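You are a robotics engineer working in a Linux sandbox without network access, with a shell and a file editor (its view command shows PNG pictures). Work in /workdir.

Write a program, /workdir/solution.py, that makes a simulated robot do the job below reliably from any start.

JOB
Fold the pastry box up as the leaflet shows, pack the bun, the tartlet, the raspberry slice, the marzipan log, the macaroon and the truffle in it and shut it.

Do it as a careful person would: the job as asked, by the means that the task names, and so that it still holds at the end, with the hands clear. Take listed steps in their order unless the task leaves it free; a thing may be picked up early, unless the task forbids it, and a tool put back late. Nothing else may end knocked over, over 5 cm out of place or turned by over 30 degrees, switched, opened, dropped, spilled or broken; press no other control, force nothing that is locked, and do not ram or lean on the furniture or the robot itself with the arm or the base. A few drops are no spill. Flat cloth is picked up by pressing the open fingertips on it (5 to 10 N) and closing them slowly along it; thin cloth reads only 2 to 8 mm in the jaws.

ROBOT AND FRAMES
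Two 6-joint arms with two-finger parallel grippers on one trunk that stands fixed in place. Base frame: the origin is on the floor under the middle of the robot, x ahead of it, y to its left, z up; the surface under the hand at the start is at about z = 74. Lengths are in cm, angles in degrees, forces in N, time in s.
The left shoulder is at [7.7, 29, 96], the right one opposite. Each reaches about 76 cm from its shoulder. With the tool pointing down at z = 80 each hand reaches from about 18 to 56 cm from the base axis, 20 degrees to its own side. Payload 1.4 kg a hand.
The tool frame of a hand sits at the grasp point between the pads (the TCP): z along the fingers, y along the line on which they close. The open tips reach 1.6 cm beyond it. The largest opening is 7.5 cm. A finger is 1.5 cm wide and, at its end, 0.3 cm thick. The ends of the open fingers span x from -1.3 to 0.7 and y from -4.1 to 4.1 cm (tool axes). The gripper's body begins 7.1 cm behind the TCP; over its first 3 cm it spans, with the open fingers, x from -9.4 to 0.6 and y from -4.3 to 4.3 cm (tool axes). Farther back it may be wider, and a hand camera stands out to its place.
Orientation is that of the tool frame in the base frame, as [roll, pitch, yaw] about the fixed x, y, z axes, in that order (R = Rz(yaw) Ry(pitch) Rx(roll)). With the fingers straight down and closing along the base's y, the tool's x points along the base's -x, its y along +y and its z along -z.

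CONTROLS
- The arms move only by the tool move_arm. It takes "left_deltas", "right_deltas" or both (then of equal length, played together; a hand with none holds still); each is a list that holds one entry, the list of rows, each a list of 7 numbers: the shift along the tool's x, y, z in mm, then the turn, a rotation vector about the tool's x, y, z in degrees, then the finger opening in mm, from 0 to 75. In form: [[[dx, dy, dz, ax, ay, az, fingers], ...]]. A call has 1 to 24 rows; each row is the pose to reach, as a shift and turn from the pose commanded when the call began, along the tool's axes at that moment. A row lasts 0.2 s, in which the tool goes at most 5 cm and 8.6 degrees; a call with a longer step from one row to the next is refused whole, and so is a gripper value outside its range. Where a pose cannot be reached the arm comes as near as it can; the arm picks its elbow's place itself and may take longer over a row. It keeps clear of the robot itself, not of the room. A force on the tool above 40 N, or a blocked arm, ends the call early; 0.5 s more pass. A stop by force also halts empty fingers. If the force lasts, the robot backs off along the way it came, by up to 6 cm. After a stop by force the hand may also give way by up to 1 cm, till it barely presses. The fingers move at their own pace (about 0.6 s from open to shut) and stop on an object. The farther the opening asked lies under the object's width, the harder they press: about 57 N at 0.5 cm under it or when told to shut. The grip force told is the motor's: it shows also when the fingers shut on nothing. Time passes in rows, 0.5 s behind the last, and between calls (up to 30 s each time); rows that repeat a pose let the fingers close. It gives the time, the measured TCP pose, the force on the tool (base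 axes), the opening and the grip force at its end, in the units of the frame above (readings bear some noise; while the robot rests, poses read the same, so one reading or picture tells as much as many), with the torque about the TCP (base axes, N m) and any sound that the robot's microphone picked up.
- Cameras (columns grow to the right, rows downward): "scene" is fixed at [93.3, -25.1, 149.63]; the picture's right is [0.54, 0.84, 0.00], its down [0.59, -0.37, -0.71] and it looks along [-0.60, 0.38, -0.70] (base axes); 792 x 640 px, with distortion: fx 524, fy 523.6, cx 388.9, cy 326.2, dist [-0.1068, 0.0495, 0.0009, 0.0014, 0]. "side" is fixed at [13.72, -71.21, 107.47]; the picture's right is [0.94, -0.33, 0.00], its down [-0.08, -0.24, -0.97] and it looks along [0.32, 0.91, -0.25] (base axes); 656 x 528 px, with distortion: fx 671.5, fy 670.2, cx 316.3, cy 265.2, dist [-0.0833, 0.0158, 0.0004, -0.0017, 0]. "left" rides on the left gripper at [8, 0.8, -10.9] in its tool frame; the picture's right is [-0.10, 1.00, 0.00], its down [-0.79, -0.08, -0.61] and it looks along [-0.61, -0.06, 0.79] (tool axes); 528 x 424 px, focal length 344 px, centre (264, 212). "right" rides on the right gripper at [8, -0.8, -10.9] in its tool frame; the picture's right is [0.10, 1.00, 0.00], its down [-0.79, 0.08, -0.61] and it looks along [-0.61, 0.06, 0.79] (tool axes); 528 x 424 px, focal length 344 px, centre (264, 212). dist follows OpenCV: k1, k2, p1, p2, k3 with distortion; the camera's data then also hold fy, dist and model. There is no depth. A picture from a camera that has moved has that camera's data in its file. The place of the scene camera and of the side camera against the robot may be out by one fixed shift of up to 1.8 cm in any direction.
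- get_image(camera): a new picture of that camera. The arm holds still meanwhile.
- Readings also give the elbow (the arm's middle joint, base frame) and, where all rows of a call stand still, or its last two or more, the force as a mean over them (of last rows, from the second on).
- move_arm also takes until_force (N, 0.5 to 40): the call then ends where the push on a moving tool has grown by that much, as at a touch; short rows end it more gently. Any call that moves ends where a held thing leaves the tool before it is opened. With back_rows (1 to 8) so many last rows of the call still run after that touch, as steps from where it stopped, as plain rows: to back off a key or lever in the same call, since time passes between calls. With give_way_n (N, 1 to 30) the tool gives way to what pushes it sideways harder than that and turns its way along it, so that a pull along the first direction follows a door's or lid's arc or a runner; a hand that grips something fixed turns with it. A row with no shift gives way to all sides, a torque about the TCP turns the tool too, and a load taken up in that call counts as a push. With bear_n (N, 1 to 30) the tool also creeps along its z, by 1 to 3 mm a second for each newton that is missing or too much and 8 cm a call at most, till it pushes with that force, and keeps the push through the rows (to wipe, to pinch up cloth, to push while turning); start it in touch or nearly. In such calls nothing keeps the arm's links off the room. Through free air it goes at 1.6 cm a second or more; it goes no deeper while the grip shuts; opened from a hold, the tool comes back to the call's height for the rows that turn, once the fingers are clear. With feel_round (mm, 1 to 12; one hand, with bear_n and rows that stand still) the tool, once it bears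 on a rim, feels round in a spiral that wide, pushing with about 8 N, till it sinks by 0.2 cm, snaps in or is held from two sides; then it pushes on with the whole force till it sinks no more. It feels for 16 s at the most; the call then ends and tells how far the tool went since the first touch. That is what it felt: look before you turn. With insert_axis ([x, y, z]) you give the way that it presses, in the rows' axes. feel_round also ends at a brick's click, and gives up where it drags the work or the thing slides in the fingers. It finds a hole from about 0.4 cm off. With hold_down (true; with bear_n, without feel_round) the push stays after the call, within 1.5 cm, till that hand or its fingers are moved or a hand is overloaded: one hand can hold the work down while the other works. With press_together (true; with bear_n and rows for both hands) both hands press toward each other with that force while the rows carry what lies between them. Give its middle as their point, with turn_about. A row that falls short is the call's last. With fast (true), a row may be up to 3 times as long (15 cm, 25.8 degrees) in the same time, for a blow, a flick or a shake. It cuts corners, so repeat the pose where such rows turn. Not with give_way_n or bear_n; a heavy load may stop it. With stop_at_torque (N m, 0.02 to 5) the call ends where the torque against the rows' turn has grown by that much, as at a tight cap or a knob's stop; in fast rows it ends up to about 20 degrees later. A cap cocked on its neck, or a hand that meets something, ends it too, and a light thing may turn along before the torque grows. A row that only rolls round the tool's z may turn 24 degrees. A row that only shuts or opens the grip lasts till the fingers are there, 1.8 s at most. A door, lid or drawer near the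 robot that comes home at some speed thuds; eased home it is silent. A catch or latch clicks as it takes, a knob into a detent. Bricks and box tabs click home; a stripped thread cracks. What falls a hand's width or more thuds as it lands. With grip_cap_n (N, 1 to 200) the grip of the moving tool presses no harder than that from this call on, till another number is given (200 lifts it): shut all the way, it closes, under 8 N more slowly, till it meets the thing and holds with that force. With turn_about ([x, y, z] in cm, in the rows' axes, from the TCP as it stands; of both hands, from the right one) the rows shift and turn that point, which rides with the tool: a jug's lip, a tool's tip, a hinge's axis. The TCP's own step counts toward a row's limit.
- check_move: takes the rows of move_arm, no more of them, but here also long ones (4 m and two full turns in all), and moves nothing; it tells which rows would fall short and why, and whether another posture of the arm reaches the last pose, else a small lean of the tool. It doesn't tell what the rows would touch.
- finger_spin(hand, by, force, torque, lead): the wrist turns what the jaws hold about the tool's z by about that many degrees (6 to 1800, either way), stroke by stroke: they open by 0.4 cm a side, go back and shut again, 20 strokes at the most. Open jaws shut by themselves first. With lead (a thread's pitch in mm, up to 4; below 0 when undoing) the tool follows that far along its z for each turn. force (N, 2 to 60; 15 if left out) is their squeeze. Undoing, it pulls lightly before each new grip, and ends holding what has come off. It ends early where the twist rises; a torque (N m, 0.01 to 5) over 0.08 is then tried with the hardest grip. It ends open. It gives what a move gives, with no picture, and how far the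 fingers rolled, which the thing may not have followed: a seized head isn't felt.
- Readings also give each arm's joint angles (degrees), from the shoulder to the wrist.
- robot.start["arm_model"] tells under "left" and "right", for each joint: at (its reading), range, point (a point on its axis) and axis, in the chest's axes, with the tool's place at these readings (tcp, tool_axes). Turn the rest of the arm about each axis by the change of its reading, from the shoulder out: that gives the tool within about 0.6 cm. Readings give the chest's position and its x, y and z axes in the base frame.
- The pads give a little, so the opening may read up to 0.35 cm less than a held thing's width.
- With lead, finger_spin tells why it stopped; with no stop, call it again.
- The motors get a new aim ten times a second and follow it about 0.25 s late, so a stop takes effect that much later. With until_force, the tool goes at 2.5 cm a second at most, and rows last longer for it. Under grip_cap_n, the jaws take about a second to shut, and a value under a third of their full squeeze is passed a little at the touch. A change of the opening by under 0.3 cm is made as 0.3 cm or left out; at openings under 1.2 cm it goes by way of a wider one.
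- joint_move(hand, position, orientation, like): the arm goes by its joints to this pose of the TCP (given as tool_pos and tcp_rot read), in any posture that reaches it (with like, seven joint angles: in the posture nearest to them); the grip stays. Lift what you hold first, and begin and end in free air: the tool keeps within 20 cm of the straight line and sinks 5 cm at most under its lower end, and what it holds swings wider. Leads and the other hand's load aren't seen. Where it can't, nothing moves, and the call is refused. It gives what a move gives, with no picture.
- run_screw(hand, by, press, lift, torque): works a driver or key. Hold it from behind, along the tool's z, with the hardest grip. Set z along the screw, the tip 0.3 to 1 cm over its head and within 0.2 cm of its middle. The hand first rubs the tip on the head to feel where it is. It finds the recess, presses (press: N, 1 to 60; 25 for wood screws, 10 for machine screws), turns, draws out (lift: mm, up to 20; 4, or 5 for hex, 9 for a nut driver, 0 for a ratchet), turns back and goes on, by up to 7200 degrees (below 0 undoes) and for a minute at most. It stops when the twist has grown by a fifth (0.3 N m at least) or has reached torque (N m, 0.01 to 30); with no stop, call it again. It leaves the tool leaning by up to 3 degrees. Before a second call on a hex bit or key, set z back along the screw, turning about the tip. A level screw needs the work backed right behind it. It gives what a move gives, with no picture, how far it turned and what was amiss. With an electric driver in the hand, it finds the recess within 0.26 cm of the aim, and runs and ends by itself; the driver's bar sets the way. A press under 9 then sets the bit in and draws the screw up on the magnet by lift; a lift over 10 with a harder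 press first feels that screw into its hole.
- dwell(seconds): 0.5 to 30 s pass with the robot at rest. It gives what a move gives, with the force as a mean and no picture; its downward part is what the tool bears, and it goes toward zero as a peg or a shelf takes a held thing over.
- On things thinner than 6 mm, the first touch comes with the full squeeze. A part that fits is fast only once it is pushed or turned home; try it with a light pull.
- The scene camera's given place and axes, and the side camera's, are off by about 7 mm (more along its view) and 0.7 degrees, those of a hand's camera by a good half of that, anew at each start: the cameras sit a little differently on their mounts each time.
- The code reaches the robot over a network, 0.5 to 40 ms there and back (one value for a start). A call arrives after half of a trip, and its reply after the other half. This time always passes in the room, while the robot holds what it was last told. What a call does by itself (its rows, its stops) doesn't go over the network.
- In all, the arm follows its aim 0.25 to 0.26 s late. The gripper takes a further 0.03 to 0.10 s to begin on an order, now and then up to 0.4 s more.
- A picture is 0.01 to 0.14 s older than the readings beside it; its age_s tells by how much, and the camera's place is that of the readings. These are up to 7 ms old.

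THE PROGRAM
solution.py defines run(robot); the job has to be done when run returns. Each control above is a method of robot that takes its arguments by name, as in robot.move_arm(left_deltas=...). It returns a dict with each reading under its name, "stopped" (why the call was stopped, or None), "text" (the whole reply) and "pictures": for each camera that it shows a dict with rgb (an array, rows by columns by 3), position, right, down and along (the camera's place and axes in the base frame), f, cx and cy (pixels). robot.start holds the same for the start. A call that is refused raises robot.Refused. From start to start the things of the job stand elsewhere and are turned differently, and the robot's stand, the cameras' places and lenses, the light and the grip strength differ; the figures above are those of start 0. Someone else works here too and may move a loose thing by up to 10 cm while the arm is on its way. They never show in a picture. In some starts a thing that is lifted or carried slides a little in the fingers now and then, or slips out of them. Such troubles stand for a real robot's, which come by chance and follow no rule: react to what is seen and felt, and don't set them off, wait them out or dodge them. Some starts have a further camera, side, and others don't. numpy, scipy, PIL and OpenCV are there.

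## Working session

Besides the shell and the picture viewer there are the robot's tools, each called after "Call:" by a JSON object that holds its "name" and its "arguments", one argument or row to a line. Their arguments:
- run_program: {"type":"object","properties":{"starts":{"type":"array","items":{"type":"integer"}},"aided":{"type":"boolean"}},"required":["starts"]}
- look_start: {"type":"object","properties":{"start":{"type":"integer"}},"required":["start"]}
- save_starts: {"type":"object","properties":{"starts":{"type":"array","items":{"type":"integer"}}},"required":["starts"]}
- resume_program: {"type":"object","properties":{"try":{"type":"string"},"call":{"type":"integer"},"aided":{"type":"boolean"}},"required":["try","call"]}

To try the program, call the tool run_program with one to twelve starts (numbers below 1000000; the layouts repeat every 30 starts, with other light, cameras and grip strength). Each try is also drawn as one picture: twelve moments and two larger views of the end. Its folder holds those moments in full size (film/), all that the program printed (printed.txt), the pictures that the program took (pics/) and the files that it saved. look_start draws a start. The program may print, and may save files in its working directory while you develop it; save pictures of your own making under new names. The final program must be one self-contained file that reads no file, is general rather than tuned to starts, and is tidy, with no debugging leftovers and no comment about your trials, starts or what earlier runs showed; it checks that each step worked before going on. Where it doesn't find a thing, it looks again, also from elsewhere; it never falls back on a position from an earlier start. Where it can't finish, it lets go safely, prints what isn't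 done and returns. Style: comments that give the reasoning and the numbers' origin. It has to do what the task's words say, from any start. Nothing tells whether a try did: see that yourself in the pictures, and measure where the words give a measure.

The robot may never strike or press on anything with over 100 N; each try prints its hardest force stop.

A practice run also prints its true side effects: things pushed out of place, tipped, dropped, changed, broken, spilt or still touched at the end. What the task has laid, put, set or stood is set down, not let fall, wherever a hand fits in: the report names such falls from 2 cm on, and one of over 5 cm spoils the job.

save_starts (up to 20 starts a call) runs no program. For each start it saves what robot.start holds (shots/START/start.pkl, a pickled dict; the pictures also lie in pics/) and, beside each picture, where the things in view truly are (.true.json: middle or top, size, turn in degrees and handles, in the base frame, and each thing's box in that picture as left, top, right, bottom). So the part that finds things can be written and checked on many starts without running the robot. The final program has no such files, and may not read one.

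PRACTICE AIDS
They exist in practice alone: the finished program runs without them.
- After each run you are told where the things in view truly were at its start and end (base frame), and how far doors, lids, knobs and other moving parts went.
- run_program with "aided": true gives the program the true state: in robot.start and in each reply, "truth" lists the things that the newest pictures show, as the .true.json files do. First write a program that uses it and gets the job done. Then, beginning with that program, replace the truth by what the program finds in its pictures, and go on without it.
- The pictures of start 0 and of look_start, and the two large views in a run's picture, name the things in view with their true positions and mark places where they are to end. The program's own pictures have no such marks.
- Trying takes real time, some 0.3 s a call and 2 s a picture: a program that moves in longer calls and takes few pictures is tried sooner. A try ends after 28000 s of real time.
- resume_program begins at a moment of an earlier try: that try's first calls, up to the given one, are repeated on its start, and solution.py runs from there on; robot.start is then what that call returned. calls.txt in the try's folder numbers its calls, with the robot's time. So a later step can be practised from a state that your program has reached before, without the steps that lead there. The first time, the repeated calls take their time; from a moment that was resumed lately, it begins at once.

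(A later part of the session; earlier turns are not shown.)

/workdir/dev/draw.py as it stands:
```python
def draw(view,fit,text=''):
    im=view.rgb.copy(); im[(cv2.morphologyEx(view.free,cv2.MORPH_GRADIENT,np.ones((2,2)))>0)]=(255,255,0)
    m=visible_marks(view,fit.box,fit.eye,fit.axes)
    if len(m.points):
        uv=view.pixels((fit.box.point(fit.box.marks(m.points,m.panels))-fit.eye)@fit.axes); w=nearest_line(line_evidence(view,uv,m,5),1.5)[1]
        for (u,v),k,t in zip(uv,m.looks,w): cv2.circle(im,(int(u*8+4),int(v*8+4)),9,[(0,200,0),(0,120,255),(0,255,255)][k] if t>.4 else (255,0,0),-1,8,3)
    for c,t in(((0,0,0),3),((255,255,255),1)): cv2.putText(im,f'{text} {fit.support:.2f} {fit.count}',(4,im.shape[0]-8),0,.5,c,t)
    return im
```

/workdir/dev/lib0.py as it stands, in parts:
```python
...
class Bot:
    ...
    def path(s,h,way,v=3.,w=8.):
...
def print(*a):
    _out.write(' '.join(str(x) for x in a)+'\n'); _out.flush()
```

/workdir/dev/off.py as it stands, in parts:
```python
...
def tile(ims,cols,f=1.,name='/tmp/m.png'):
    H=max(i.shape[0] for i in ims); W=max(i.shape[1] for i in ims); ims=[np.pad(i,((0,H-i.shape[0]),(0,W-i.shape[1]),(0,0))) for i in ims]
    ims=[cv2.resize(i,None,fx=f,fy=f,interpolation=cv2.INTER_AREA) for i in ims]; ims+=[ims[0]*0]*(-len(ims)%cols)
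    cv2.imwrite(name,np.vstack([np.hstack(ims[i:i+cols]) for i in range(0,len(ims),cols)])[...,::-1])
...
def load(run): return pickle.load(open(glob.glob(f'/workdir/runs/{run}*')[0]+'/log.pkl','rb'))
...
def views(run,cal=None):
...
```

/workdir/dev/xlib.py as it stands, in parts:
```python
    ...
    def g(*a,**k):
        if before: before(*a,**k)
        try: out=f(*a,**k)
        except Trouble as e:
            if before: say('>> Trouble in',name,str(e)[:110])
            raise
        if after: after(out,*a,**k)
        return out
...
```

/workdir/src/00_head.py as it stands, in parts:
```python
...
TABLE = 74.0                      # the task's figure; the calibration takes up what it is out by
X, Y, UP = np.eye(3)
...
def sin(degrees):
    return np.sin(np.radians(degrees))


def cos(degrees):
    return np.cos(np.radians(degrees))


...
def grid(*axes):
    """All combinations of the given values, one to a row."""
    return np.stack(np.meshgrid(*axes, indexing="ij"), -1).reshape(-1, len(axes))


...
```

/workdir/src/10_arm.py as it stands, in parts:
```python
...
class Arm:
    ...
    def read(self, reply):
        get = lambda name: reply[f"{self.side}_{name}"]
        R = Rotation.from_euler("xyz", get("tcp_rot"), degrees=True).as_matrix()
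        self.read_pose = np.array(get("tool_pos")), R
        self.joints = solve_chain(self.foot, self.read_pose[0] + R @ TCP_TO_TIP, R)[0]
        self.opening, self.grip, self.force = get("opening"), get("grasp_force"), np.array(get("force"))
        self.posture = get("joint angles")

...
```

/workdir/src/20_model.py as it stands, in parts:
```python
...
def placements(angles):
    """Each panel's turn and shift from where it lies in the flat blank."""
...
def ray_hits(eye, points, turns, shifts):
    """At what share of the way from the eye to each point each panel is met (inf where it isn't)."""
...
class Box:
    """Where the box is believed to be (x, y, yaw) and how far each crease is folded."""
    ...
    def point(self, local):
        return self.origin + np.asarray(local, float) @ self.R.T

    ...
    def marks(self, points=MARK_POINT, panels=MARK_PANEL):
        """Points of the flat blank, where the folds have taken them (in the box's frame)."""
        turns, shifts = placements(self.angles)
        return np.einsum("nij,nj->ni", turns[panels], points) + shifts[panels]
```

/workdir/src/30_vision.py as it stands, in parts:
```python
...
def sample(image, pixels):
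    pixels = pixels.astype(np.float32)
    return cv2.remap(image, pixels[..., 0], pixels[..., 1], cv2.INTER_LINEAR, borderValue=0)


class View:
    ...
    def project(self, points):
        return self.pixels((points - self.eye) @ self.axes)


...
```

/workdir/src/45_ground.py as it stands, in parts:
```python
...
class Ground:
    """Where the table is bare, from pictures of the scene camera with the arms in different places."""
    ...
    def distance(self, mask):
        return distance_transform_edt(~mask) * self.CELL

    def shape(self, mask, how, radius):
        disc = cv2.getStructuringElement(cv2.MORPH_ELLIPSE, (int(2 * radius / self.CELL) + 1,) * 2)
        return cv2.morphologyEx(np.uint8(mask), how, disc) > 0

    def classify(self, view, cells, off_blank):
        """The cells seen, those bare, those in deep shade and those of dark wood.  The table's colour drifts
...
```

```bash
cd /workdir; cat dev/t60.py dev/t61.py; cat > dev/t63.py <<'E'
exec(open('/workdir/dev/off.py').read())
import zlib
rows=[]
for f in sorted(glob.glob('/workdir/runs/*/marks.pkl')):
    run=f.split('/')[-2]; s=int(run.split('start')[1])
    try: M=pickle.load(open(f,'rb')); d=pickle.loads(M['bearings'][1]); g=pickle.loads(zlib.decompress(d['extra']['ground']))
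    except Exception as e: continue
    box=Box(*d['box']); T=d['T']; b=T.get('pastry board')
    bx=np.nan if b is None else b['centre'][0]-abs(10*cos(b['yaw']))-abs(13.5*sin(b['yaw']))
    rows.append((s%30,s,run[:3],round(g['edge'],1),round(box.point(box.marks())[:,0].min()-d['offset'][0],1),round(bx,1),d['extra']['mount'][0].round()))
seen=set()
for r in sorted(rows,key=lambda r:r[:3]):
    if r[1] not in seen: seen.add(r[1]); print(*r)
E
python dev/t63.py
```

```text
exec(open('/workdir/dev/off.py').read())
def ground_of_run(run):
    V,mount,bx,off=pickle.load(open(f'/tmp/gr/{run}.pkl','rb')); vs=[]
    for pic,free in V:
        v=View(pic,None,[],mount); v.free=np.float32(free); vs.append(v)
    return Ground(vs,Box(*bx)),vs,Box(*bx)
def drawn(g,vs,k=1.5):
    cells=grid(g.XS,g.YS,[TABLE]).reshape(len(g.XS),len(g.YS),3); v=vs[-1]
    uv=v.project(cells); im=sample(v.rgb,uv); im=(im*(0.5+0.5*sample(v.free,uv))[...,None]).astype(np.uint8); im=cv2.resize(im,None,fx=k,fy=k)
    for r,col in zip(g.room,((255,0,0),(0,0,255))):
        cs,_=cv2.findContours(np.uint8(cv2.resize(np.float32(r),None,fx=k,fy=k)>0),cv2.RETR_LIST,cv2.CHAIN_APPROX_NONE); cv2.drawContours(im,cs,-1,col,1)
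    return np.ascontiguousarray(im[::-1,::-1])
if __name__=='__main__':
    runs=sorted(os.path.basename(f)[:-4] for a in sys.argv[1:] for f in glob.glob(f'/tmp/gr/{a}*.pkl')); ims=[]
    for run in runs:
        g,vs,b=ground_of_run(run); im=drawn(g,vs); cv2.putText(im,run.split('start')[1]+' (%d)'%(int(run.split('start')[1])%30),(3,14),0,.5,(255,255,0),1); ims.append(im)
    tile(ims,5)
__name__='x'
exec(open('/workdir/dev/t60.py').read())
res={}
for f in sorted(glob.glob('/tmp/gr/*.pkl')):
    run=os.path.basename(f)[:-4]; res[run]=ground_of_run(run)
if sys.argv[1]=='save': pickle.dump({k:(v[0].room,v[0].edge) for k,v in res.items()},open('/tmp/gr_old.pk','wb'))
else:
    old=pickle.load(open('/tmp/gr_old.pk','rb')); ims=[]
    for run,(g,vs,b) in res.items():
        zone=((g.XS>g.edge)&(g.XS<66))[:,None]&((g.YS>-25)&(g.YS<62))
        gain=((g.room[0]>0)&(old[run][0][0]<=0)&zone); loss=((g.room[0]<=0)&(old[run][0][0]>0)&zone)
        big=lambda m:cv2.morphologyEx(np.uint8(m),cv2.MORPH_OPEN,np.ones((3,3),np.uint8)).sum()/4
        if big(gain)>12 or big(loss)>12 or g.edge!=old[run][1]:
            print(run,big(gain),big(loss),g.edge,old[run][1])
            im=drawn(g,vs); G=cv2.resize(np.uint8(gain),None,fx=1.5,fy=1.5)[::-1,::-1]>0; Ls=cv2.resize(np.uint8(loss),None,fx=1.5,fy=1.5)[::-1,::-1]>0
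            im[G]=im[G]*[.5,1,.5]+[0,0,0]; im[Ls]=im[Ls]*[1,.4,1]; cv2.putText(im,run[4:],(3,14),0,.5,(255,255,0),1); ims.append(im)
    tile(ims[:20],5)
0 60 082 12.0 17.0 33.5 [ -2.  91. 148.]
0 2010 096 12.5 17.0 33.5 [  5.  86. 156.]
1 61 082 23.5 27.6 nan [ 70. 100. 206.]
2 62 082 18.5 23.4 24.8 [110.  57. 157.]
2 2012 096 18.0 23.4 24.8 [ 19. 101. 144.]
3 3 066 22.3 17.8 32.2 [-30. -46. 149.]
3 33 081 13.5 17.8 32.2 [ 97. -35. 168.]
4 34 073 23.0 24.2 33.6 [ 27. 113. 142.]
4 64 082 24.0 24.2 33.6 [ 23. 110. 150.]
4 2014 096 22.5 24.2 33.6 [ 10. 111. 140.]
5 65 082 24.0 35.1 28.1 [111.  22. 155.]
6 66 082 18.5 18.8 41.8 [ 15.  66. 173.]
6 2016 096 18.0 18.8 41.8 [  4.  93. 195.]
7 7 062 13.5 12.0 36.5 [ 13. 146. 199.]
7 67 082 14.0 12.0 36.5 [ 93. -40. 152.]
7 2017 096 17.0 12.0 36.5 [  9.  73. 168.]
8 38 081 14.0 15.2 26.2 [ 11. 125. 175.]
8 2018 096 12.5 15.4 26.2 [ 96. -31. 167.]
9 39 081 12.5 13.6 19.7 [ 94.  31. 172.]
9 2019 096 13.0 13.6 19.7 [ 98.  53. 160.]
10 40 076 19.0 23.0 21.7 [-15.  93. 151.]
10 70 082 18.5 23.0 21.7 [-14. 148. 209.]
11 41 073 11.0 12.4 17.3 [ 97. -34. 149.]
11 2021 096 13.0 12.4 17.3 [ 85.  21. 174.]
12 42 081 17.5 20.7 22.0 [  5. 103. 145.]
12 2022 096 17.0 20.7 22.0 [  9. 107. 141.]
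13 13 066 22.5 31.5 41.5 [ -2. -72. 200.]
13 43 073 23.0 31.5 41.5 [ 66. -84. 146.]
13 2023 096 22.5 31.5 41.5 [ 17.  68. 164.]
14 14 062 19.0 22.4 21.3 [  5. 107. 144.]
14 44 076 18.5 22.4 21.3 [ -9.  93. 147.]
14 2024 096 19.0 22.4 21.3 [-11.  85. 155.]
15 75 082 23.0 26.4 39.5 [  4.  92. 154.]
15 2025 096 22.0 26.4 39.5 [ 19.  93. 154.]
16 76 082 12.5 19.8 23.3 [ -2.  86. 156.]
16 2026 098 12.5 19.8 23.3 [113.  30. 161.]
17 77 082 19.0 21.4 25.5 [-21. 115. 168.]
17 2027 098 27.3 21.4 25.5 [-34. -43. 153.]
18 48 073 13.5 17.7 15.6 [ 62. -63. 146.]
18 2028 098 13.0 17.6 15.6 [ 95.  22. 167.]
19 79 082 18.0 19.0 30.7 [113.  -7. 163.]
20 2030 098 17.0 23.2 30.1 [ -5.  78. 146.]
22 22 062 17.0 24.3 29.2 [ 98.  -1. 162.]
22 2032 098 17.8 24.2 29.2 [-48.  70. 224.]
23 53 081 18.0 21.2 18.1 [ -2. 174. 175.]
23 2033 098 18.5 21.2 18.1 [ 23.  93. 164.]
24 54 073 18.5 15.6 nan [ -1. 105. 150.]
26 26 062 29.0 28.9 28.0 [ -2.  91. 152.]
26 56 073 28.5 29.0 28.0 [ -2. -67. 199.]
26 2036 098 19.0 28.8 28.0 [  8. 100. 144.]
28 58 073 19.5 25.0 nan [ 12. 100. 148.]
29 59 073 17.5 22.8 19.7 [  7.  87. 157.]
29 2039 098 17.5 22.8 19.7 [  7. 103. 141.]
```

```bash
cd /workdir; cat src/30_vision.py src/40_calibrate.py; sed -n 17,60p dev/off.py
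```

```text
# ---------------------------------------------------------------------------------- seeing the box

OUTLINE, FAINT, BUSY = range(3)      # how a mark shows: card against table, a crease, card on card
BLURS = 7, 5, 3.5, 2.5, 2, 1.5, 1.5  # how far, in pixels, a mark feels for its line in each round of a fit
FAR_BLURS = (20, 20, 14, 14, 10, 10) + BLURS
Marks = namedtuple("Marks", "points panels normals looks scale")
# A fit holds the first camera with what is known of its pose, the standard errors of the place and
# the loose creases, the marks found and sought on each panel, and the share found of all sought.
Fit = namedtuple("Fit", "box eye axes information doubt found support count")


def sample(image, pixels):
    pixels = pixels.astype(np.float32)
    return cv2.remap(image, pixels[..., 0], pixels[..., 1], cv2.INTER_LINEAR, borderValue=0)


class View:
    """A picture with its camera, and the maps that things are found by."""

    def __init__(self, picture, arm=None, others=(), mount=None):
        """`arm` carries the camera, `others` may be in its way, and `mount` is a fixed camera's true pose."""
        self.picture, self.rgb = picture, picture["rgb"]
        if arm:
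            (self.eye, self.axes), self.joints, self.tip = arm.camera(), arm.joints, arm.pose()[0]
        else:
            # The given axes are rounded, so the nearest true turn stands in for them.
            u, _, vt = np.linalg.svd(np.array([picture[k] for k in ("right", "down", "along")], float).T)
            self.eye, self.axes = mount or (np.array(picture["position"], float), u @ vt)
        self.free = self.clear_of_arms(arm, others)
        image = self.rgb.astype(np.float32) + 4
        smooth = cv2.GaussianBlur(image, (0, 0), 0.9)
        # The cameras deepen dark colours, each by its own amount; adding some grey evens that out.
        red, green, blue = np.moveaxis(np.log(smooth + 26), -1, 0)
        self.colours = np.dstack([(red + green + blue) / 3, red - green, green - blue])
        # log(red / blue) ignores light and shade; card stands about 0.27 above the table in it.
        self.tan = np.log(smooth[..., 0] / smooth[..., 2])
        self.light = np.log(cv2.GaussianBlur(image.mean(2), (0, 0), 0.6))
        # The flutes in a cut edge show as dark dashes, which make the picture busy there.
        slopes = cv2.Sobel(self.light, -1, 1, 0) ** 2 + cv2.Sobel(self.light, -1, 0, 1) ** 2
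        self.busy = np.sqrt(cv2.GaussianBlur(slopes, (0, 0), 1.3)) / 8

    def clear_of_arms(self, rider, others):
        """1 where no part of the robot is in the way.  A hand's body fills the last quarter of its own picture."""
        mask = np.zeros(self.rgb.shape[:2], np.uint8)
        parts = [part for arm in others for part in arm.parts()]
        parts.append(grid((0, PLATFORM[0]), (-42, 42), (88, PLATFORM[1])))
        if rider:
            mask[int(0.77 * len(mask)):] = 1
            parts += rider.parts()[:2]
        for part in parts:
            part = part[(part - self.eye) @ self.axes[:, 2] > 2]
            if len(part) > 2:
                cv2.fillConvexPoly(mask, cv2.convexHull(np.int32(self.project(part))), 1)
        return 1 - cv2.dilate(mask, np.ones((17, 17), np.uint8)).astype(np.float32)

    def pixels(self, Q):
        """Pixels of points given in the camera's own axes."""
        depth, p = np.maximum(Q[..., 2], 1e-3), self.picture
        x, y = Q[..., 0] / depth, Q[..., 1] / depth
        if "dist" in p:
            k1, k2, p1, p2, k3 = p["dist"]
            r2 = np.minimum(x * x + y * y, 1.3)           # the polynomial holds only within the picture
            gain = 1 + r2 * (k1 + r2 * (k2 + r2 * k3))
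            x, y = x * gain + 2 * p1 * x * y + p2 * (r2 + 2 * x * x), y * gain + p1 * (r2 + 2 * y * y) + 2 * p2 * x * y
        return np.stack([p["f"] * x + p["cx"] - 0.5, p.get("fy", p["f"]) * y + p["cy"] - 0.5], -1)

    def project(self, points):
        return self.pixels((points - self.eye) @ self.axes)


def flat_marks(box):
    return np.array([abs(box.angles[name]) < 12 for name in NAMES])[MARK_PANEL]


def outline_of(box, eye):
    """The marks, the way off each across the line of sight, and whether the mark is part of the outline:
    an edge or a folded crease, beside which a ray meets no panel (all in the box's frame)."""
    turns, shifts = placements(box.angles)
    P, along = box.marks(), np.einsum("nij,nj->ni", turns[MARK_PANEL], MARK_ALONG)
    beside, outward = np.cross(along, P - eye), np.cross(along, turns[MARK_PANEL, :, 2])
    beside *= (np.sign((beside * outward).sum(1)) / np.linalg.norm(beside, axis=1))[:, None]
    open_beside = np.isinf(ray_hits(eye, P + 0.6 * beside, turns, shifts).min(0))
    return P, beside, open_beside & ((MARK_KIND == CUT) | ~flat_marks(box))


def visible_marks(view, box, eye, axes, left_out=()):
    """The box's marks that this camera sees, and what each should look like from there."""
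    eye, axes = (eye - box.origin) @ box.R, box.R.T @ axes
    turns, shifts = placements(box.angles)
    P, _, alone = outline_of(box, eye)
    along, normal = np.einsum("nij,nj->ni", turns[MARK_PANEL], MARK_ALONG), turns[MARK_PANEL, :, 2]
    project = lambda points: view.pixels((points - eye) @ axes)
    uv, distance = project(P), np.linalg.norm(P - eye, axis=1)
    scale = view.picture["f"] / distance                                   # pixels to the cm
    run = project(P + 0.1 * along) - uv
    length = np.linalg.norm(run, axis=1) + 1e-9
    normals = np.c_[run[:, 1], -run[:, 0]] / length[:, None]
    across = ((project(P + 0.1 * np.cross(along, normal)) - uv) * normals).sum(1)
    normals *= np.where(across < 0, -1, 1)[:, None]
    facing = np.sign(((eye - P) * normal).sum(1))

    hits = ray_hits(eye, P + normal * (facing * HALF_CARD)[:, None], turns, shifts)
    hits[MARK_PANEL, np.arange(len(P))] = np.inf
    seen = (hits.min(0) > 1 - 0.45 / distance) & (length > 0.03 * scale) & (sample(view.free, uv[None])[0] > 0.9)
    flat_crease = (MARK_KIND == CREASE) & flat_marks(box) & (facing > 0) & (abs(across) > 0.04 * scale)
    seen &= alone | np.isin(MARK_KIND, (CUT, SLOT)) | flat_crease
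    seen &= ~np.isin(MARK_PANEL, left_out)

    looks = np.where(alone, OUTLINE, np.where(MARK_KIND == CREASE, FAINT, BUSY))
    outer_face = np.sign(((project(P + 0.1 * normal) - uv) * normals).sum(1))
    lift = HALF_CARD * np.where(looks == OUTLINE, outer_face, np.where(MARK_KIND == CUT, 0, facing))
    return Marks(*(a[seen] for a in (MARK_POINT + np.outer(lift, UP), MARK_PANEL, normals, looks, scale)))


def line_evidence(view, uv, marks, reach):
    """How much each pixel within reach along each mark's normal looks like that mark, 0 to 1."""
    pad = 9
    offsets = np.arange(-reach - pad, reach + pad + 1)
    line = uv[:, None] + offsets[None, :, None] * marks.normals[:, None]
    sideways = (0.12 * marks.scale[:, None] * np.c_[-marks.normals[:, 1], marks.normals[:, 0]])[:, None]
    strip = lambda image: sum(sample(image, line + k * sideways) for k in range(-2, 3)) / 5
    at = lambda a, k: a[:, pad + k:a.shape[1] - pad + k]

    tan, busy, light = strip(view.tan), strip(view.busy), cv2.blur(strip(view.light), (3, 1))
    step = (at(tan, -2) + at(tan, -1) / 2 - at(tan, 1) / 2 - at(tan, 2)) / 1.5
    # The shadow under a raised flap is browner than the card.  It fades out slowly, which is no edge,
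    # and against it the true edge shows as a drop in light.
    step -= np.maximum(np.minimum(at(tan, -7) - at(tan, -3), at(tan, 3) - at(tan, 7)), 0)
    step = np.maximum(step, (at(light, -3) - at(light, 0) - 0.25) * 0.3)
    width = np.clip(np.round(0.4 * marks.scale), 2, 7).astype(int)[:, None]      # half a crease's width
    columns = np.arange(pad, len(offsets) - pad)[None]
    dip = np.minimum(*(np.take_along_axis(light, columns + s * width, 1) for s in (1, -1))) - at(light, 0)
    dashes = at(busy, 0) - np.minimum(at(busy, -5), at(busy, 5)) / 2
    # Each is scaled by about half of what a true line gives; a dip over 0.2 is a slot, not a crease.
    strength = np.choose(marks.looks[:, None], [step / 0.15, np.where(dip < 0.2, dip / 0.06, 0), dashes / 0.045])
    strength = (np.maximum(strength, 0) ** 2).astype(np.float32)
    peak = cv2.dilate(strength, np.ones((1, 7), np.uint8))
    free = cv2.erode(strip(view.free), np.ones((1, 7), np.uint8))
    return strength ** 2 / ((1 + peak) * (peak + 1e-6)) * (at(free, 0) > 0.95)


def nearest_line(evidence, blur):
    """The offset of the line within about `blur` pixels of each mark, and the trust in it."""
    offsets = np.arange(evidence.shape[1]) - evidence.shape[1] // 2
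    weights = evidence * np.exp(-0.5 * (offsets / blur) ** 2)
    total = weights.sum(1)
    return (weights * offsets).sum(1) / (total + 1e-9), total / (total + 0.35 + 0.02 * blur)


def fit_box(views, box, loose=(), unknown=(), play=(0.12, 0.3), blurs=BLURS, roam=2.0):
    """Draws the box's marks onto the lines in the pictures.  It varies the box's place (by about
    `roam` cm), the loose creases and, by `play` (cm, degrees), each camera.  What hangs on an unknown
    crease is left out."""
    own = 3 + len(loose)
    spread = np.r_[[roam, roam, 3 * roam], [4 if name in ("wall top", "inner wall") else 15 for name in loose],
                   np.tile(np.repeat(play, 3), len(views))]
    left_out = [NAMES.index(name) for name in carried_by(unknown)]

    def varied(x, k):
        other = Box(box.place + x[:3], box.angles)
        other.angles.update({name: box.angles[name] + change for name, change in zip(loose, x[3:])})
        view, (shift, tilt) = views[k], x[own + 6 * k:][:6].reshape(2, 3)
        pivot, R = view.eye + 16 * view.axes[:, 2], turn(tilt, 1)             # about the fingertips
        return other, pivot + shift + R @ (view.eye - pivot), R @ view.axes

    def pixels(x, k, marks):
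        other, eye, axes = varied(x, k)
        return views[k].pixels((other.point(other.marks(marks.points, marks.panels)) - eye) @ axes)

    x = np.zeros(len(spread))
    for blur in blurs:
        information, pull, found = np.zeros((len(x), len(x))), np.zeros(len(x)), np.zeros((len(NAMES), 2))
        for k, view in enumerate(views):
            marks = visible_marks(view, *varied(x, k), left_out)
            if not len(marks.points):
                continue
            uv, J = pixels(x, k, marks), np.zeros((len(marks.points), len(x)))
            offsets, trust = nearest_line(line_evidence(view, uv, marks, int(3 * blur) + 1), blur)
            for i in (*range(own), *range(own + 6 * k, own + 6 * k + 6)):
                J[:, i] = ((pixels(x + 0.01 * np.eye(len(x))[i], k, marks) - uv) * marks.normals).sum(1) / 0.01
            weights = trust * np.array([1, 0.5, 0.4])[marks.looks] / (2 * blur ** 2)
            information, pull = information + J.T @ (J * weights[:, None]), pull + J.T @ (weights * offsets)
            np.add.at(found, marks.panels, np.c_[trust > 0.4, np.ones(len(trust))])
        x = x + np.linalg.solve(information + np.diag(spread ** -2), pull - x / spread ** 2)
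    doubt = np.sqrt(np.diag(np.linalg.inv(information + np.diag(spread ** -2))))[:own]
    hit, count = found.sum(0)
    return Fit(*varied(x, 0), information[own:own + 6, own:own + 6], doubt, found, hit / max(count, 20), count)


def score_box(views, box, unknown, blur):
    """Marks that find their line count for a guess, and those that don't against it."""
    score = 0.0
    for view in views:
        marks = visible_marks(view, box, view.eye, view.axes, [NAMES.index(name) for name in carried_by(unknown)])
        if len(marks.points):
            uv = view.project(box.point(box.marks(marks.points, marks.panels)))
            trust = nearest_line(line_evidence(view, uv, marks, int(3 * blur)), blur)[1]
            score += ((trust - 0.35) * np.array([1, 0.4, 0.7])[marks.looks]).sum()
    return score


def search_box(view, box, span, swing, pitch, keep=3, unknown=()):
    """The likeliest places within span (cm) and swing (degrees), on a grid of that pitch: those where
    card colour lies inside the box's outline and table colour outside it."""
    eye = (view.eye - box.origin) @ box.R if swing < 90 else 100 * UP
    P, beside, alone = outline_of(box, eye)
    chosen = alone & ~np.isin(MARK_PANEL, [NAMES.index(name) for name in carried_by(unknown)])
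    chosen = np.flatnonzero(chosen)[::max(1, int(1.5 * pitch))]
    if not len(chosen):
        return [box.place]
    P, out = P[chosen], beside[chosen] * 0.9 * pitch
    shifts = grid(*[np.arange(-span, span + 0.01, pitch)] * 2, [0.0]).astype(np.float32)
    yaws, scores = box.place[2] + np.arange(-swing, swing + 0.01, 3 * pitch), []
    for yaw in yaws:
        inner, outer = (view.project(np.float32(box.origin + (P + s * out) @ turn(UP, yaw).T) + shifts[:, None])
                        for s in (-1, 1))
        step = sample(view.tan, inner) - sample(view.tan, outer)
        shade = sample(view.light, inner) - sample(view.light, outer)
        like = np.exp(-((step - 0.28) / 0.14) ** 2) * (shade > -0.9) * (shade < 0.25)
        scores.append(((like - 0.25) * sample(view.free, inner) * sample(view.free, outer)).sum(1))
    scores, places = np.array(scores), []
    for _ in range(keep):
        i, k = np.unravel_index(scores.argmax(), scores.shape)
        places.append([*(box.place[:2] + shifts[k, :2]), yaws[i]])
        scores[np.ix_(abs(wrap(yaws - yaws[i])) < 8 * pitch, abs(shifts - shifts[k]).max(1) < 2.5 * pitch)] = -np.inf
    return places


def merit(fit):
    return fit.count * (fit.support - 0.45)


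def find_box(views, box, span, swing, pitch, unknown=(), **options):
    """The best fit from the likeliest places in each picture."""
    places = [place for view in views
              for place in search_box(view, box, span, swing, pitch, 4 - min(len(views), 2), unknown)]
    return max((fit_box(views, Box(place, box.angles), unknown=unknown, **options) for place in places), key=merit)


def best_guess(views, box, guesses, unknown):
    """The box with those crease angles that the pictures bear out best.  The three likeliest of the
    guesses, if they are unlike each other, are refined before they are compared."""
    names = [name for name in guesses[0] if all(name in guess for guess in guesses)]
    boxes = sorted((Box(box.place, {**box.angles, **guess}) for guess in guesses),
                   key=lambda guess: -score_box(views, guess, unknown, 3))
    likely = []
    for guess in boxes:
        if len(likely) < 3 and all(abs(guess.marks() - other.marks()).max() > 0.9 for other in likely):
            likely.append(guess)
    refined = [fit_box(views, guess, names, unknown, (0.01, 0.01), (4, 3, 2), 0.1).box for guess in likely]
    return max(refined, key=lambda guess: score_box(views, guess, unknown, 2))


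def make_out(views, box, guesses):
    """Fits the box's place, and for each list of guesses the angles of the creases that all of them name."""
    groups = [[name for name in group[0] if all(name in guess for guess in group)] for group in guesses]
    creases = sum(groups, [])
    fit = fit_box(views, box, unknown=creases)
    if fit.support < 0.65:
        fit = max(fit, find_box(views, box, 6, 18, 0.7, creases), key=merit)
    box = fit.box
    if fit.support < 0.5:
        return fit
    for k, group in enumerate(guesses):
        box = best_guess(views, box, group, sum(groups[k + 1:], []))
    return fit_box(views, box, creases, blurs=(4, 3, 2, 1.5, 1.5), roam=0.5)


# ------------------------------------------------------------------------------------- calibration

# The joints read up to 5 degrees off, which puts the fingertips 2 cm out.  The flat blank is a good
# target: each picture of it tells where the camera truly was, and a few postures tell the offsets.
REPEAT = np.repeat([0.07, 0.2], 3)      # cm and degrees that the joints' play leaves unexplained


def solve_calibration(arm, sights, place, doubt):
    """The calibration and the blank's place (known within `doubt`) that best explain the sights,
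    each of which is a view and its fit.  Also gives each sight's misfit in standard deviations."""
    spread = np.r_[CALIBRATION_SPREAD, doubt]
    weights = [np.linalg.cholesky(np.linalg.inv(np.linalg.inv(fit.information + 1e-3 * np.eye(6))
                                                + np.diag(REPEAT ** 2))).T for _, fit in sights]

    def misfits(x):
        box, rows = Box(place + x[15:]), []
        for (view, fit), weight in zip(sights, weights):
            eye, axes = arm.camera(view.joints, x[:15])
            R = fit.box.R @ box.R.T
            eye, axes = fit.box.origin + R @ (eye - box.origin), R @ axes
            shift = eye - fit.eye + 16 * (axes - fit.axes)[:, 2]
            rows.append(weight @ np.r_[shift, turn_vector(axes @ fit.axes.T)])
        return np.array(rows)

    x, trust = np.r_[arm.calibration, 0, 0, 0], np.ones(len(sights))
    for round_ in range(6):
        r = misfits(x)
        if round_ > 1:                                    # a picture that was misread loses its say
            trust = 1 / (1 + (r ** 2).mean(1) / 6)
        J = np.array([((misfits(x + 0.01 * e) - r) * trust[:, None]).ravel() / 0.01 for e in np.eye(18)]).T
        x -= np.linalg.solve(J.T @ J + np.diag(spread ** -2.0), J.T @ (r * trust[:, None]).ravel() + x / spread ** 2)
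    return x[:15], place + x[15:], np.sqrt((misfits(x) ** 2).mean(1))


def sight_of_box(view, box):
    """Where the camera stood over the box.  Before the calibration the box may show up to 5 cm from
    where it is expected, which is more than a fit feels its way over."""
    options = dict(play=(1.2, 3), roam=0.01, blurs=FAR_BLURS)
    fit = fit_box([view], box, **options)
    return fit if fit.support > 0.75 else max(fit, find_box([view], box, 5.6, 8.4, 0.7, **options), key=merit)


def calibrate_from(arm, views, box, doubt):
    """Each round reads the pictures anew from where the last one put the camera, so one that is read right
    leads to the others.  Gives the box as they show it, or None if they don't agree."""
    seen, misfits = box.copy(), np.zeros(0)
    for _ in range(4):
        sights = [(view, sight_of_box(view, seen)) for view in views]
        sights = [(view, fit) for view, fit in sights if fit.support > 0.7 and fit.count > 60]
        if not sights:
            break
        arm.calibration, seen.place, misfits = solve_calibration(arm, sights, box.place, doubt)
        for view in views:
            view.eye, view.axes = arm.camera(view.joints)
    if (misfits < 2.5).sum() >= max(6, len(misfits) - 1):
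        return seen
    arm.calibration = np.zeros(15)


def sighting(arm, target, azimuth, lean, distance, tilt=0):
    """The pose whose camera looks that way at the target, and has it in the clear upper part of its
    picture (26 degrees off the fingers)."""
    R = turn(UP, azimuth) @ turn(X, tilt) @ turn(Y, -lean) @ DOWN
    return Step(target - R @ (distance * np.array([-sin(26), 0, cos(26)]) + arm.camera_place), R, 0)


def in_picture(points):
    """Whether points, given in a hand camera's axes, show in its picture, clear of the hand and its shut fingers."""
    u, v = (points[:, :2] / points[:, 2:]).T
    return (abs(u) < 0.72) & (v > -0.57) & (v < 0.3) & (abs(u) > 0.55 * v + 0.14)


def calibration_steps(arm, box, count=9):
    """Poses that look at the box and are as unlike in their joint angles as may be, in a short round."""
    steps = [sighting(arm, box.point(-3 * Y), *choice)
             for choice in grid(np.arange(0, 360, 15), (-24, -12, 0, 12), (27, 32), (-28, -14, 0, 14, 28))]
    steps = [step for step in steps
             if arm.margin(step.tip, step.R) > 6 and hand_points(arm, step)[:, 2].min() > TABLE + 9.5]
    if len(steps) < count:
        return []
    q = np.array([arm.joints_for(step.tip, step.R)[0] for step in steps]) * [1, 1, 1, 1, 1.5, 0.5]
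    chosen = [np.linalg.norm(q - q.mean(0), axis=1).argmin()]
    while len(chosen) < count:
        chosen.append(np.linalg.norm(q[:, None] - q[chosen], axis=2).min(1).argmax())
    return [steps[k] for k in sorted(chosen, key=lambda k: q[k, 5])]


def load(run): return pickle.load(open(glob.glob(f'/workdir/runs/{run}*')[0]+'/log.pkl','rb'))
def tbox(T):
    t=T['pastry box']; b=Box((*t['centre'][:2],t['yaw']))
    for n in NAMES[1:]: b.angles[n]=T.get('pastry box '+n,{}).get('now',0.)
    return b
def views(run,cal=None):
    "yield n,camera,view,true box,arm"
    log=load(run); s=int(glob.glob(f'/workdir/runs/{run}*')[0].split('start')[-1])%30; st=start(s); A={h:Arm(h,st) for h in('left','right')}
    for n,name,k,rep,state,T in log:
        if name=='get_image':
            c=k['camera']; arm=A.get(c)
            if arm: arm.calibration=(state['cal'] if cal is None else log[cal][4]['cal'])[c=='right']
            if n==log[0][0]: continue
            yield n,c,View(rep['pictures'][c],arm,[a for a in A.values() if a is not arm]),(tbox(T) if 'pastry box' in T else None),arm
        elif 'left_tool_pos' in rep:
            for a in A.values(): a.read(rep)
```

```bash
cd /workdir; cat > dev/t64.py <<'E'
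exec(open('/workdir/dev/off.py').read())
import zlib
ims=[]
for run in sys.argv[1:]:
    M=pickle.load(open(f'/workdir/runs/{run}/marks.pkl','rb')); d=pickle.loads(M['bearings'][1]); box=Box(*d['box'])
    g=Ground.__new__(Ground); g.__dict__.update(pickle.loads(zlib.decompress(d['extra']['ground'])))
    cells=grid(g.XS,g.YS,[TABLE]).reshape(len(g.XS),len(g.YS),3)
    under=ray_hits(1e4*UP,(cells.reshape(-1,3)-box.origin)@box.R,*placements(box.angles))
    off=g.distance(np.isfinite(under.min(0)).reshape(cells.shape[:2]))
    res=[]; mos=np.zeros((*off.shape,3)); cnt=np.zeros(off.shape)
    for n,c,v,tb,arm in views(run,M['bearings'][0]-1):
        if n>M['bearings'][0]: break
        if c=='left':
            r=g.classify(v,cells,off); r=[a&(((cells-v.eye)@v.axes[:,2])>5) for a in r]; res.append(r)
            mos+=sample(v.rgb,v.project(cells))*r[0][...,None]; cnt+=r[0]
    seen,bare,sh,dark=np.any(res,0); blank=off<1.3
    firm=g.shape(bare|blank&seen,cv2.MORPH_OPEN,1.5)[:,(g.YS>0)&(g.YS<55)]
    firsts=[g.XS[c.argmax()] for c in firm.T if c.any()]
    print(run,int(run.split('start')[1])%30,'scene',round(g.edge,1),'hand',np.percentile(firsts,[5,20,50]))
    im=np.uint8(mos/np.maximum(cnt,1)[...,None]); im=cv2.resize(im,None,fx=1.5,fy=1.5)
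    cs,_=cv2.findContours(np.uint8(cv2.resize(np.float32(bare),None,fx=1.5,fy=1.5)>.5),cv2.RETR_LIST,cv2.CHAIN_APPROX_NONE); cv2.drawContours(im,cs,-1,(255,0,0),1)
    ims.append(im[::-1,::-1])
tile(ims,4)
E
python dev/t64.py $(ls runs | grep ^099) 096_start2017 096_start2010 096_start2016 096_start2023
```

```text
099_start2012 2 scene 18.0 hand [15.5 18.  18. ]
099_start2014 4 scene 22.5 hand [22.  22.5 22.5]
099_start2018 8 scene 12.5 hand [12.5 12.5 12.5]
099_start2019 9 scene 13.0 hand [12.5 13.  13. ]
099_start2026 16 scene 12.5 hand [12.2 12.5 12.5]
099_start2027 17 scene 27.3 hand [18.5 19.  19. ]
099_start2028 18 scene 13.0 hand [11.5 12.5 13. ]
099_start2030 20 scene 19.5 hand [16.5 16.5 17. ]
099_start2032 22 scene 17.5 hand [16.5 16.5 16.5]
099_start2033 23 scene 18.5 hand [17.  18.5 18.5]
099_start2036 26 scene 19.0 hand [28.  28.5 28.5]
099_start2039 29 scene 17.5 hand [11.7 17.  17. ]
096_start2017 7 scene 17.0 hand [12.5 14.5 18. ]
096_start2010 0 scene 12.5 hand [12.5 12.5 12.5]
096_start2016 6 scene 18.0 hand [14.  16.5 17.5]
096_start2023 13 scene 22.5 hand [22.5 22.5 22.5]
```

View /tmp/m.png

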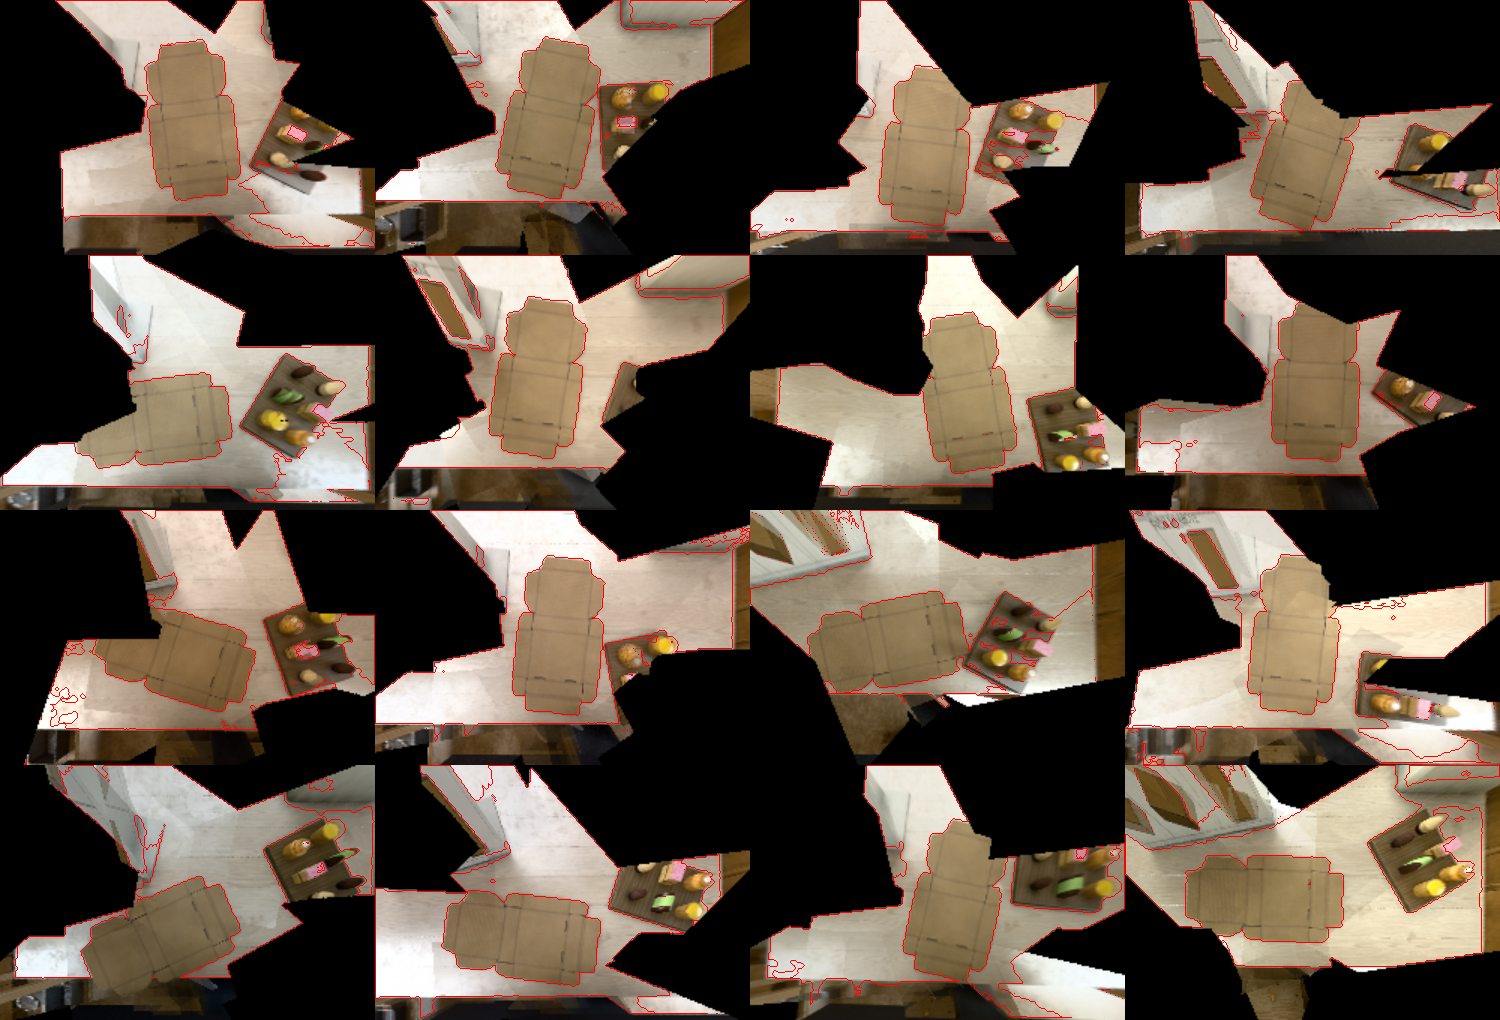

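```bash
cd /workdir; R=$(for f in runs/{073,076,081,082,096}*/marks.pkl; do basename $(dirname $f); done); timeout 560 python dev/t64.py $R 2>&1 | sort -k2,2n | cut -c1-90; for f in runs/{073,076,081,082,096,099}*/out.txt; do grep -B1 "cal right" $f | grep mis | sed 's/>> mis//' | tr -d '[]' | awk '{n=asort_n=split($0,a," "); m=0;m2=0; for(i=1;i<=n;i++){ if(a[i]>m){m2=m;m=a[i]} else if(a[i]>m2) m2=a[i]} printf "%s(%d) ", m2,n}'; done
```

```text
082_start60 0 scene 12.0 hand [12. 12. 12.]
096_start2010 0 scene 12.5 hand [12.5 12.5 12.5]
082_start61 1 scene 23.5 hand [23.  23.5 23.5]
082_start62 2 scene 18.5 hand [18.5 18.5 18.5]
096_start2012 2 scene 18.0 hand [16.2 18.  18. ]
081_start33 3 scene 13.5 hand [13.5 13.5 13.5]
073_start34 4 scene 23.0 hand [20.  21.  22.5]
076_start34 4 scene 23.0 hand [20.  20.8 22.5]
082_start64 4 scene 24.0 hand [24. 24. 24.]
096_start2014 4 scene 22.5 hand [22.  22.5 22.5]
082_start65 5 scene 24.0 hand [24.  24.5 32. ]
082_start66 6 scene 18.5 hand [15.5 15.5 16. ]
096_start2016 6 scene 18.0 hand [14.  16.5 17.5]
082_start67 7 scene 14.0 hand [12. 14. 17.]
096_start2017 7 scene 17.0 hand [12.5 14.5 18. ]
081_start38 8 scene 14.0 hand [13.2 13.5 13.5]
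096_start2018 8 scene 12.5 hand [12.5 12.5 12.5]
081_start39 9 scene 12.5 hand [12.5 12.5 12.5]
096_start2019 9 scene 13.0 hand [12.5 12.5 13. ]
076_start40 10 scene 19.0 hand [19. 19. 19.]
081_start40 10 scene 19.0 hand [19. 19. 19.]
082_start70 10 scene 18.5 hand [15.2 18.5 19. ]
073_start41 11 scene 11.0 hand [ 9.5 11.3 11.5]
076_start41 11 scene 11.0 hand [ 9.5 11.3 11.5]
081_start41 11 scene 11.0 hand [10.  11.3 11.5]
096_start2021 11 scene 13.0 hand [12.  13.  13.5]
081_start42 12 scene 17.5 hand [17. 17. 17.]
096_start2022 12 scene 17.0 hand [16. 17. 17.]
073_start43 13 scene 23.0 hand [23. 23. 23.]
076_start43 13 scene 23.0 hand [23. 23. 23.]
081_start43 13 scene 23.0 hand [22.7 23.  23. ]
096_start2023 13 scene 22.5 hand [22.5 22.5 22.5]
076_start44 14 scene 18.5 hand [12.7 18.  18.5]
081_start44 14 scene 18.5 hand [12.7 18.  18.5]
096_start2024 14 scene 19.0 hand [18.5 19.  19. ]
082_start75 15 scene 23.0 hand [22.5 23.  23. ]
096_start2025 15 scene 22.0 hand [24. 24. 24.]
082_start76 16 scene 12.5 hand [11.5 12.  12. ]
082_start77 17 scene 19.0 hand [19. 19. 19.]
073_start48 18 scene 13.5 hand [13.5 13.5 13.5]
076_start48 18 scene 13.5 hand [13.  13.5 13.5]
081_start48 18 scene 13.5 hand [13.2 13.5 13.5]
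082_start79 19 scene 18.0 hand [18.  18.  21.5]
081_start53 23 scene 18.0 hand [18.  18.  18.5]
073_start54 24 scene 18.5 hand [ 5.5  6.  20. ]
076_start54 24 scene 18.5 hand [ 6.   6.5 20. ]
081_start54 24 scene 18.5 hand [ 6.   6.3 20. ]
073_start56 26 scene 28.5 hand [22.7 27.5 28. ]
076_start56 26 scene 28.5 hand [22.5 27.5 28. ]
081_start56 26 scene 28.5 hand [22.7 27.  28. ]
073_start58 28 scene 19.5 hand [16.5 22.5 27. ]
073_start59 29 scene 17.5 hand [16.9 17.5 17.5]
1.2(9) 0.7(9) 0.7(9) 0.9(8) 0.9(9) 1.1(9) 0.9(9) 1.2(9) 0.8(9) 0.9(9) 1.2(9) 1.(9) 1.5(9) 1.(9) 0.8(9) 1.(9) 1.(9) 0.8(9) 1.(9) 1.(9) 0.9(9) 1.2(9) 1.2(9) 1.(9) 1.(9) 0.9(9) 1.1(9) 0.8(9) 1.1(9) 1.4(9) 1.(9) 1.3(9) 0.8(9) 1.3(9) 1.1(9) 1.1(9) 0.9(9) 0.8(9) 1.3(9) 1.(9) 0.7(9) 0.8(9) 1.1(9) 1.2(9) 0.9(9) 0.8(9) 1.1(9) 2.8(9) 2.9(9) 2.3(9) 1.(9) 1.7(9) 1.2(9) 1.(9) 4.8(9) 4.8(9) 1.1(9) 0.9(9) 
```

```bash
cd /workdir; cat > dev/t65.py <<'E'
exec(open('/workdir/dev/off.py').read())
import zlib
for run in sys.argv[1:]:
    f=f'/tmp/edge_{run}.pkl'
    if not os.path.exists(f):
        M=pickle.load(open(f'/workdir/runs/{run}/marks.pkl','rb')); d=pickle.loads(M['bearings'][1]); box=Box(*d['box'])
        g=Ground.__new__(Ground); g.__dict__.update(pickle.loads(zlib.decompress(d['extra']['ground'])))
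        cells=grid(g.XS,g.YS,[TABLE]).reshape(len(g.XS),len(g.YS),3)
        under=ray_hits(1e4*UP,(cells.reshape(-1,3)-box.origin)@box.R,*placements(box.angles))
        off=g.distance(np.isfinite(under.min(0)).reshape(cells.shape[:2])); res=[]
        for n,c,v,tb,arm in views(run,M['bearings'][0]-1):
            if n>M['bearings'][0]: break
            if c=='scene': v.eye,v.axes=d['extra']['mount']
            res.append((c,np.array(g.classify(v,cells,off))))
        pickle.dump((res,off,g.edge,box.point(box.marks())[:,0].min()),open(f,'wb'))
    res,off,old,bmin=pickle.load(open(f,'rb')); XS,YS=Ground.XS,Ground.YS; blank=off<1.3
    votes=0
    for c,(seen,bare,sh,dark) in res:
        s=cv2.blur(np.float32(seen*np.where(bare|blank,1,-1)),(1,4))
        votes=votes+((s[5:]>0.9)&(s[:-5]<-0.9))[:,(YS>-10)&(YS<60)].sum(1)
    x=XS[:-5]+1; votes=votes*(x<bmin+5); k=votes.argmax(); other=votes[abs(x-x[k])>2]
    print(int(run.split('start')[1])%30,run,'old %.1f new %.1f'%(old,x[k]),votes[k],other.max(),x[abs(x-x[k])>2][other.argmax()],'blank %.1f'%bmin)
E
R=$(for f in runs/{073,081,082,096,099}*/marks.pkl; do basename $(dirname $f); done); timeout 560 python dev/t65.py $R 066_start3 2>&1 | sort -n | cut -c1-90; grep -l "cal right False" runs/099*/out.txt
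```

```text
0 082_start60 old 12.0 new 12.0 257 70 14.5 blank 16.1
0 096_start2010 old 12.5 new 12.5 294 14 17.0 blank 16.6
1 082_start61 old 23.5 new 23.5 329 0 6.0 blank 27.9
2 082_start62 old 18.5 new 18.5 434 1 27.5 blank 23.8
2 096_start2012 old 18.0 new 18.0 366 5 13.0 blank 23.5
2 099_start2012 old 18.0 new 18.0 363 4 13.0 blank 23.5
3 066_start3 old 22.3 new 12.5 293 4 20.5 blank 17.3
3 081_start33 old 13.5 new 13.5 425 7 17.5 blank 18.2
4 073_start34 old 23.0 new 22.5 318 7 25.0 blank 24.0
4 082_start64 old 24.0 new 24.0 392 0 6.0 blank 25.2
4 096_start2014 old 22.5 new 22.5 474 13 9.5 blank 23.6
4 099_start2014 old 22.5 new 22.5 470 13 9.5 blank 23.6
5 082_start65 old 24.0 new 24.0 309 0 6.0 blank 36.0
6 082_start66 old 18.5 new 16.0 281 4 7.5 blank 16.5
6 096_start2016 old 18.0 new 18.0 240 6 9.5 blank 18.1
7 082_start67 old 14.0 new 14.0 37 32 16.5 blank 12.3
7 096_start2017 old 17.0 new 14.5 56 56 17.0 blank 12.7
8 081_start38 old 14.0 new 13.5 354 26 17.5 blank 15.9
8 096_start2018 old 12.5 new 12.5 504 48 15.0 blank 14.8
8 099_start2018 old 12.5 new 12.5 504 49 15.0 blank 14.8
9 081_start39 old 12.5 new 12.5 495 79 15.0 blank 13.0
9 096_start2019 old 13.0 new 13.0 526 2 6.0 blank 13.4
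9 099_start2019 old 13.0 new 13.0 544 3 6.5 blank 13.5
10 081_start40 old 19.0 new 19.0 278 10 23.0 blank 24.1
10 082_start70 old 18.5 new 18.5 245 0 6.0 blank 23.9
11 073_start41 old 11.0 new 11.5 354 9 14.0 blank 11.1
11 081_start41 old 11.0 new 11.5 356 9 14.0 blank 11.1
11 096_start2021 old 13.0 new 13.0 395 66 15.5 blank 12.6
12 081_start42 old 17.5 new 17.0 397 0 6.0 blank 19.9
12 096_start2022 old 17.0 new 17.0 474 4 11.5 blank 19.5
13 073_start43 old 23.0 new 23.0 339 4 31.0 blank 31.3
13 081_start43 old 23.0 new 23.0 346 1 35.5 blank 31.3
13 096_start2023 old 22.5 new 22.5 248 3 30.5 blank 30.9
14 081_start44 old 18.5 new 18.5 224 9 21.5 blank 22.7
14 096_start2024 old 19.0 new 19.0 332 12 21.5 blank 23.1
15 082_start75 old 23.0 new 23.0 314 3 18.5 blank 26.3
15 096_start2025 old 22.0 new 24.0 275 23 20.5 blank 27.2
16 082_start76 old 12.5 new 12.0 220 9 17.5 blank 18.5
16 099_start2026 old 12.5 new 12.5 467 12 7.5 blank 19.1
17 082_start77 old 19.0 new 18.5 257 18 22.5 blank 22.3
17 099_start2027 old 27.3 new 19.0 253 3 23.5 blank 22.3
18 073_start48 old 13.5 new 13.0 171 13 19.0 blank 17.9
18 081_start48 old 13.5 new 13.5 155 13 19.0 blank 17.9
18 099_start2028 old 13.0 new 12.5 358 6 9.5 blank 17.4
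19 082_start79 old 18.0 new 18.0 197 0 6.0 blank 18.9
20 099_start2030 old 19.5 new 16.5 176 20 19.0 blank 21.8
22 099_start2032 old 17.5 new 16.5 185 7 21.5 blank 22.9
23 081_start53 old 18.0 new 18.0 284 0 6.0 blank 21.4
23 099_start2033 old 18.5 new 18.5 416 2 15.0 blank 21.6
24 073_start54 old 18.5 new 18.0 55 27 15.0 blank 15.6
24 081_start54 old 18.5 new 18.0 57 27 15.0 blank 15.6
26 073_start56 old 28.5 new 28.0 314 6 25.5 blank 29.1
26 081_start56 old 28.5 new 28.0 316 6 25.5 blank 29.1
26 099_start2036 old 19.0 new 28.5 279 36 15.5 blank 29.1
28 073_start58 old 19.5 new 27.5 213 34 25.0 blank 24.4
29 073_start59 old 17.5 new 17.5 314 4 13.0 blank 22.2
29 099_start2039 old 17.5 new 17.0 353 10 22.5 blank 22.0
runs/099_start2027/out.txt
runs/099_start2036/out.txt
```

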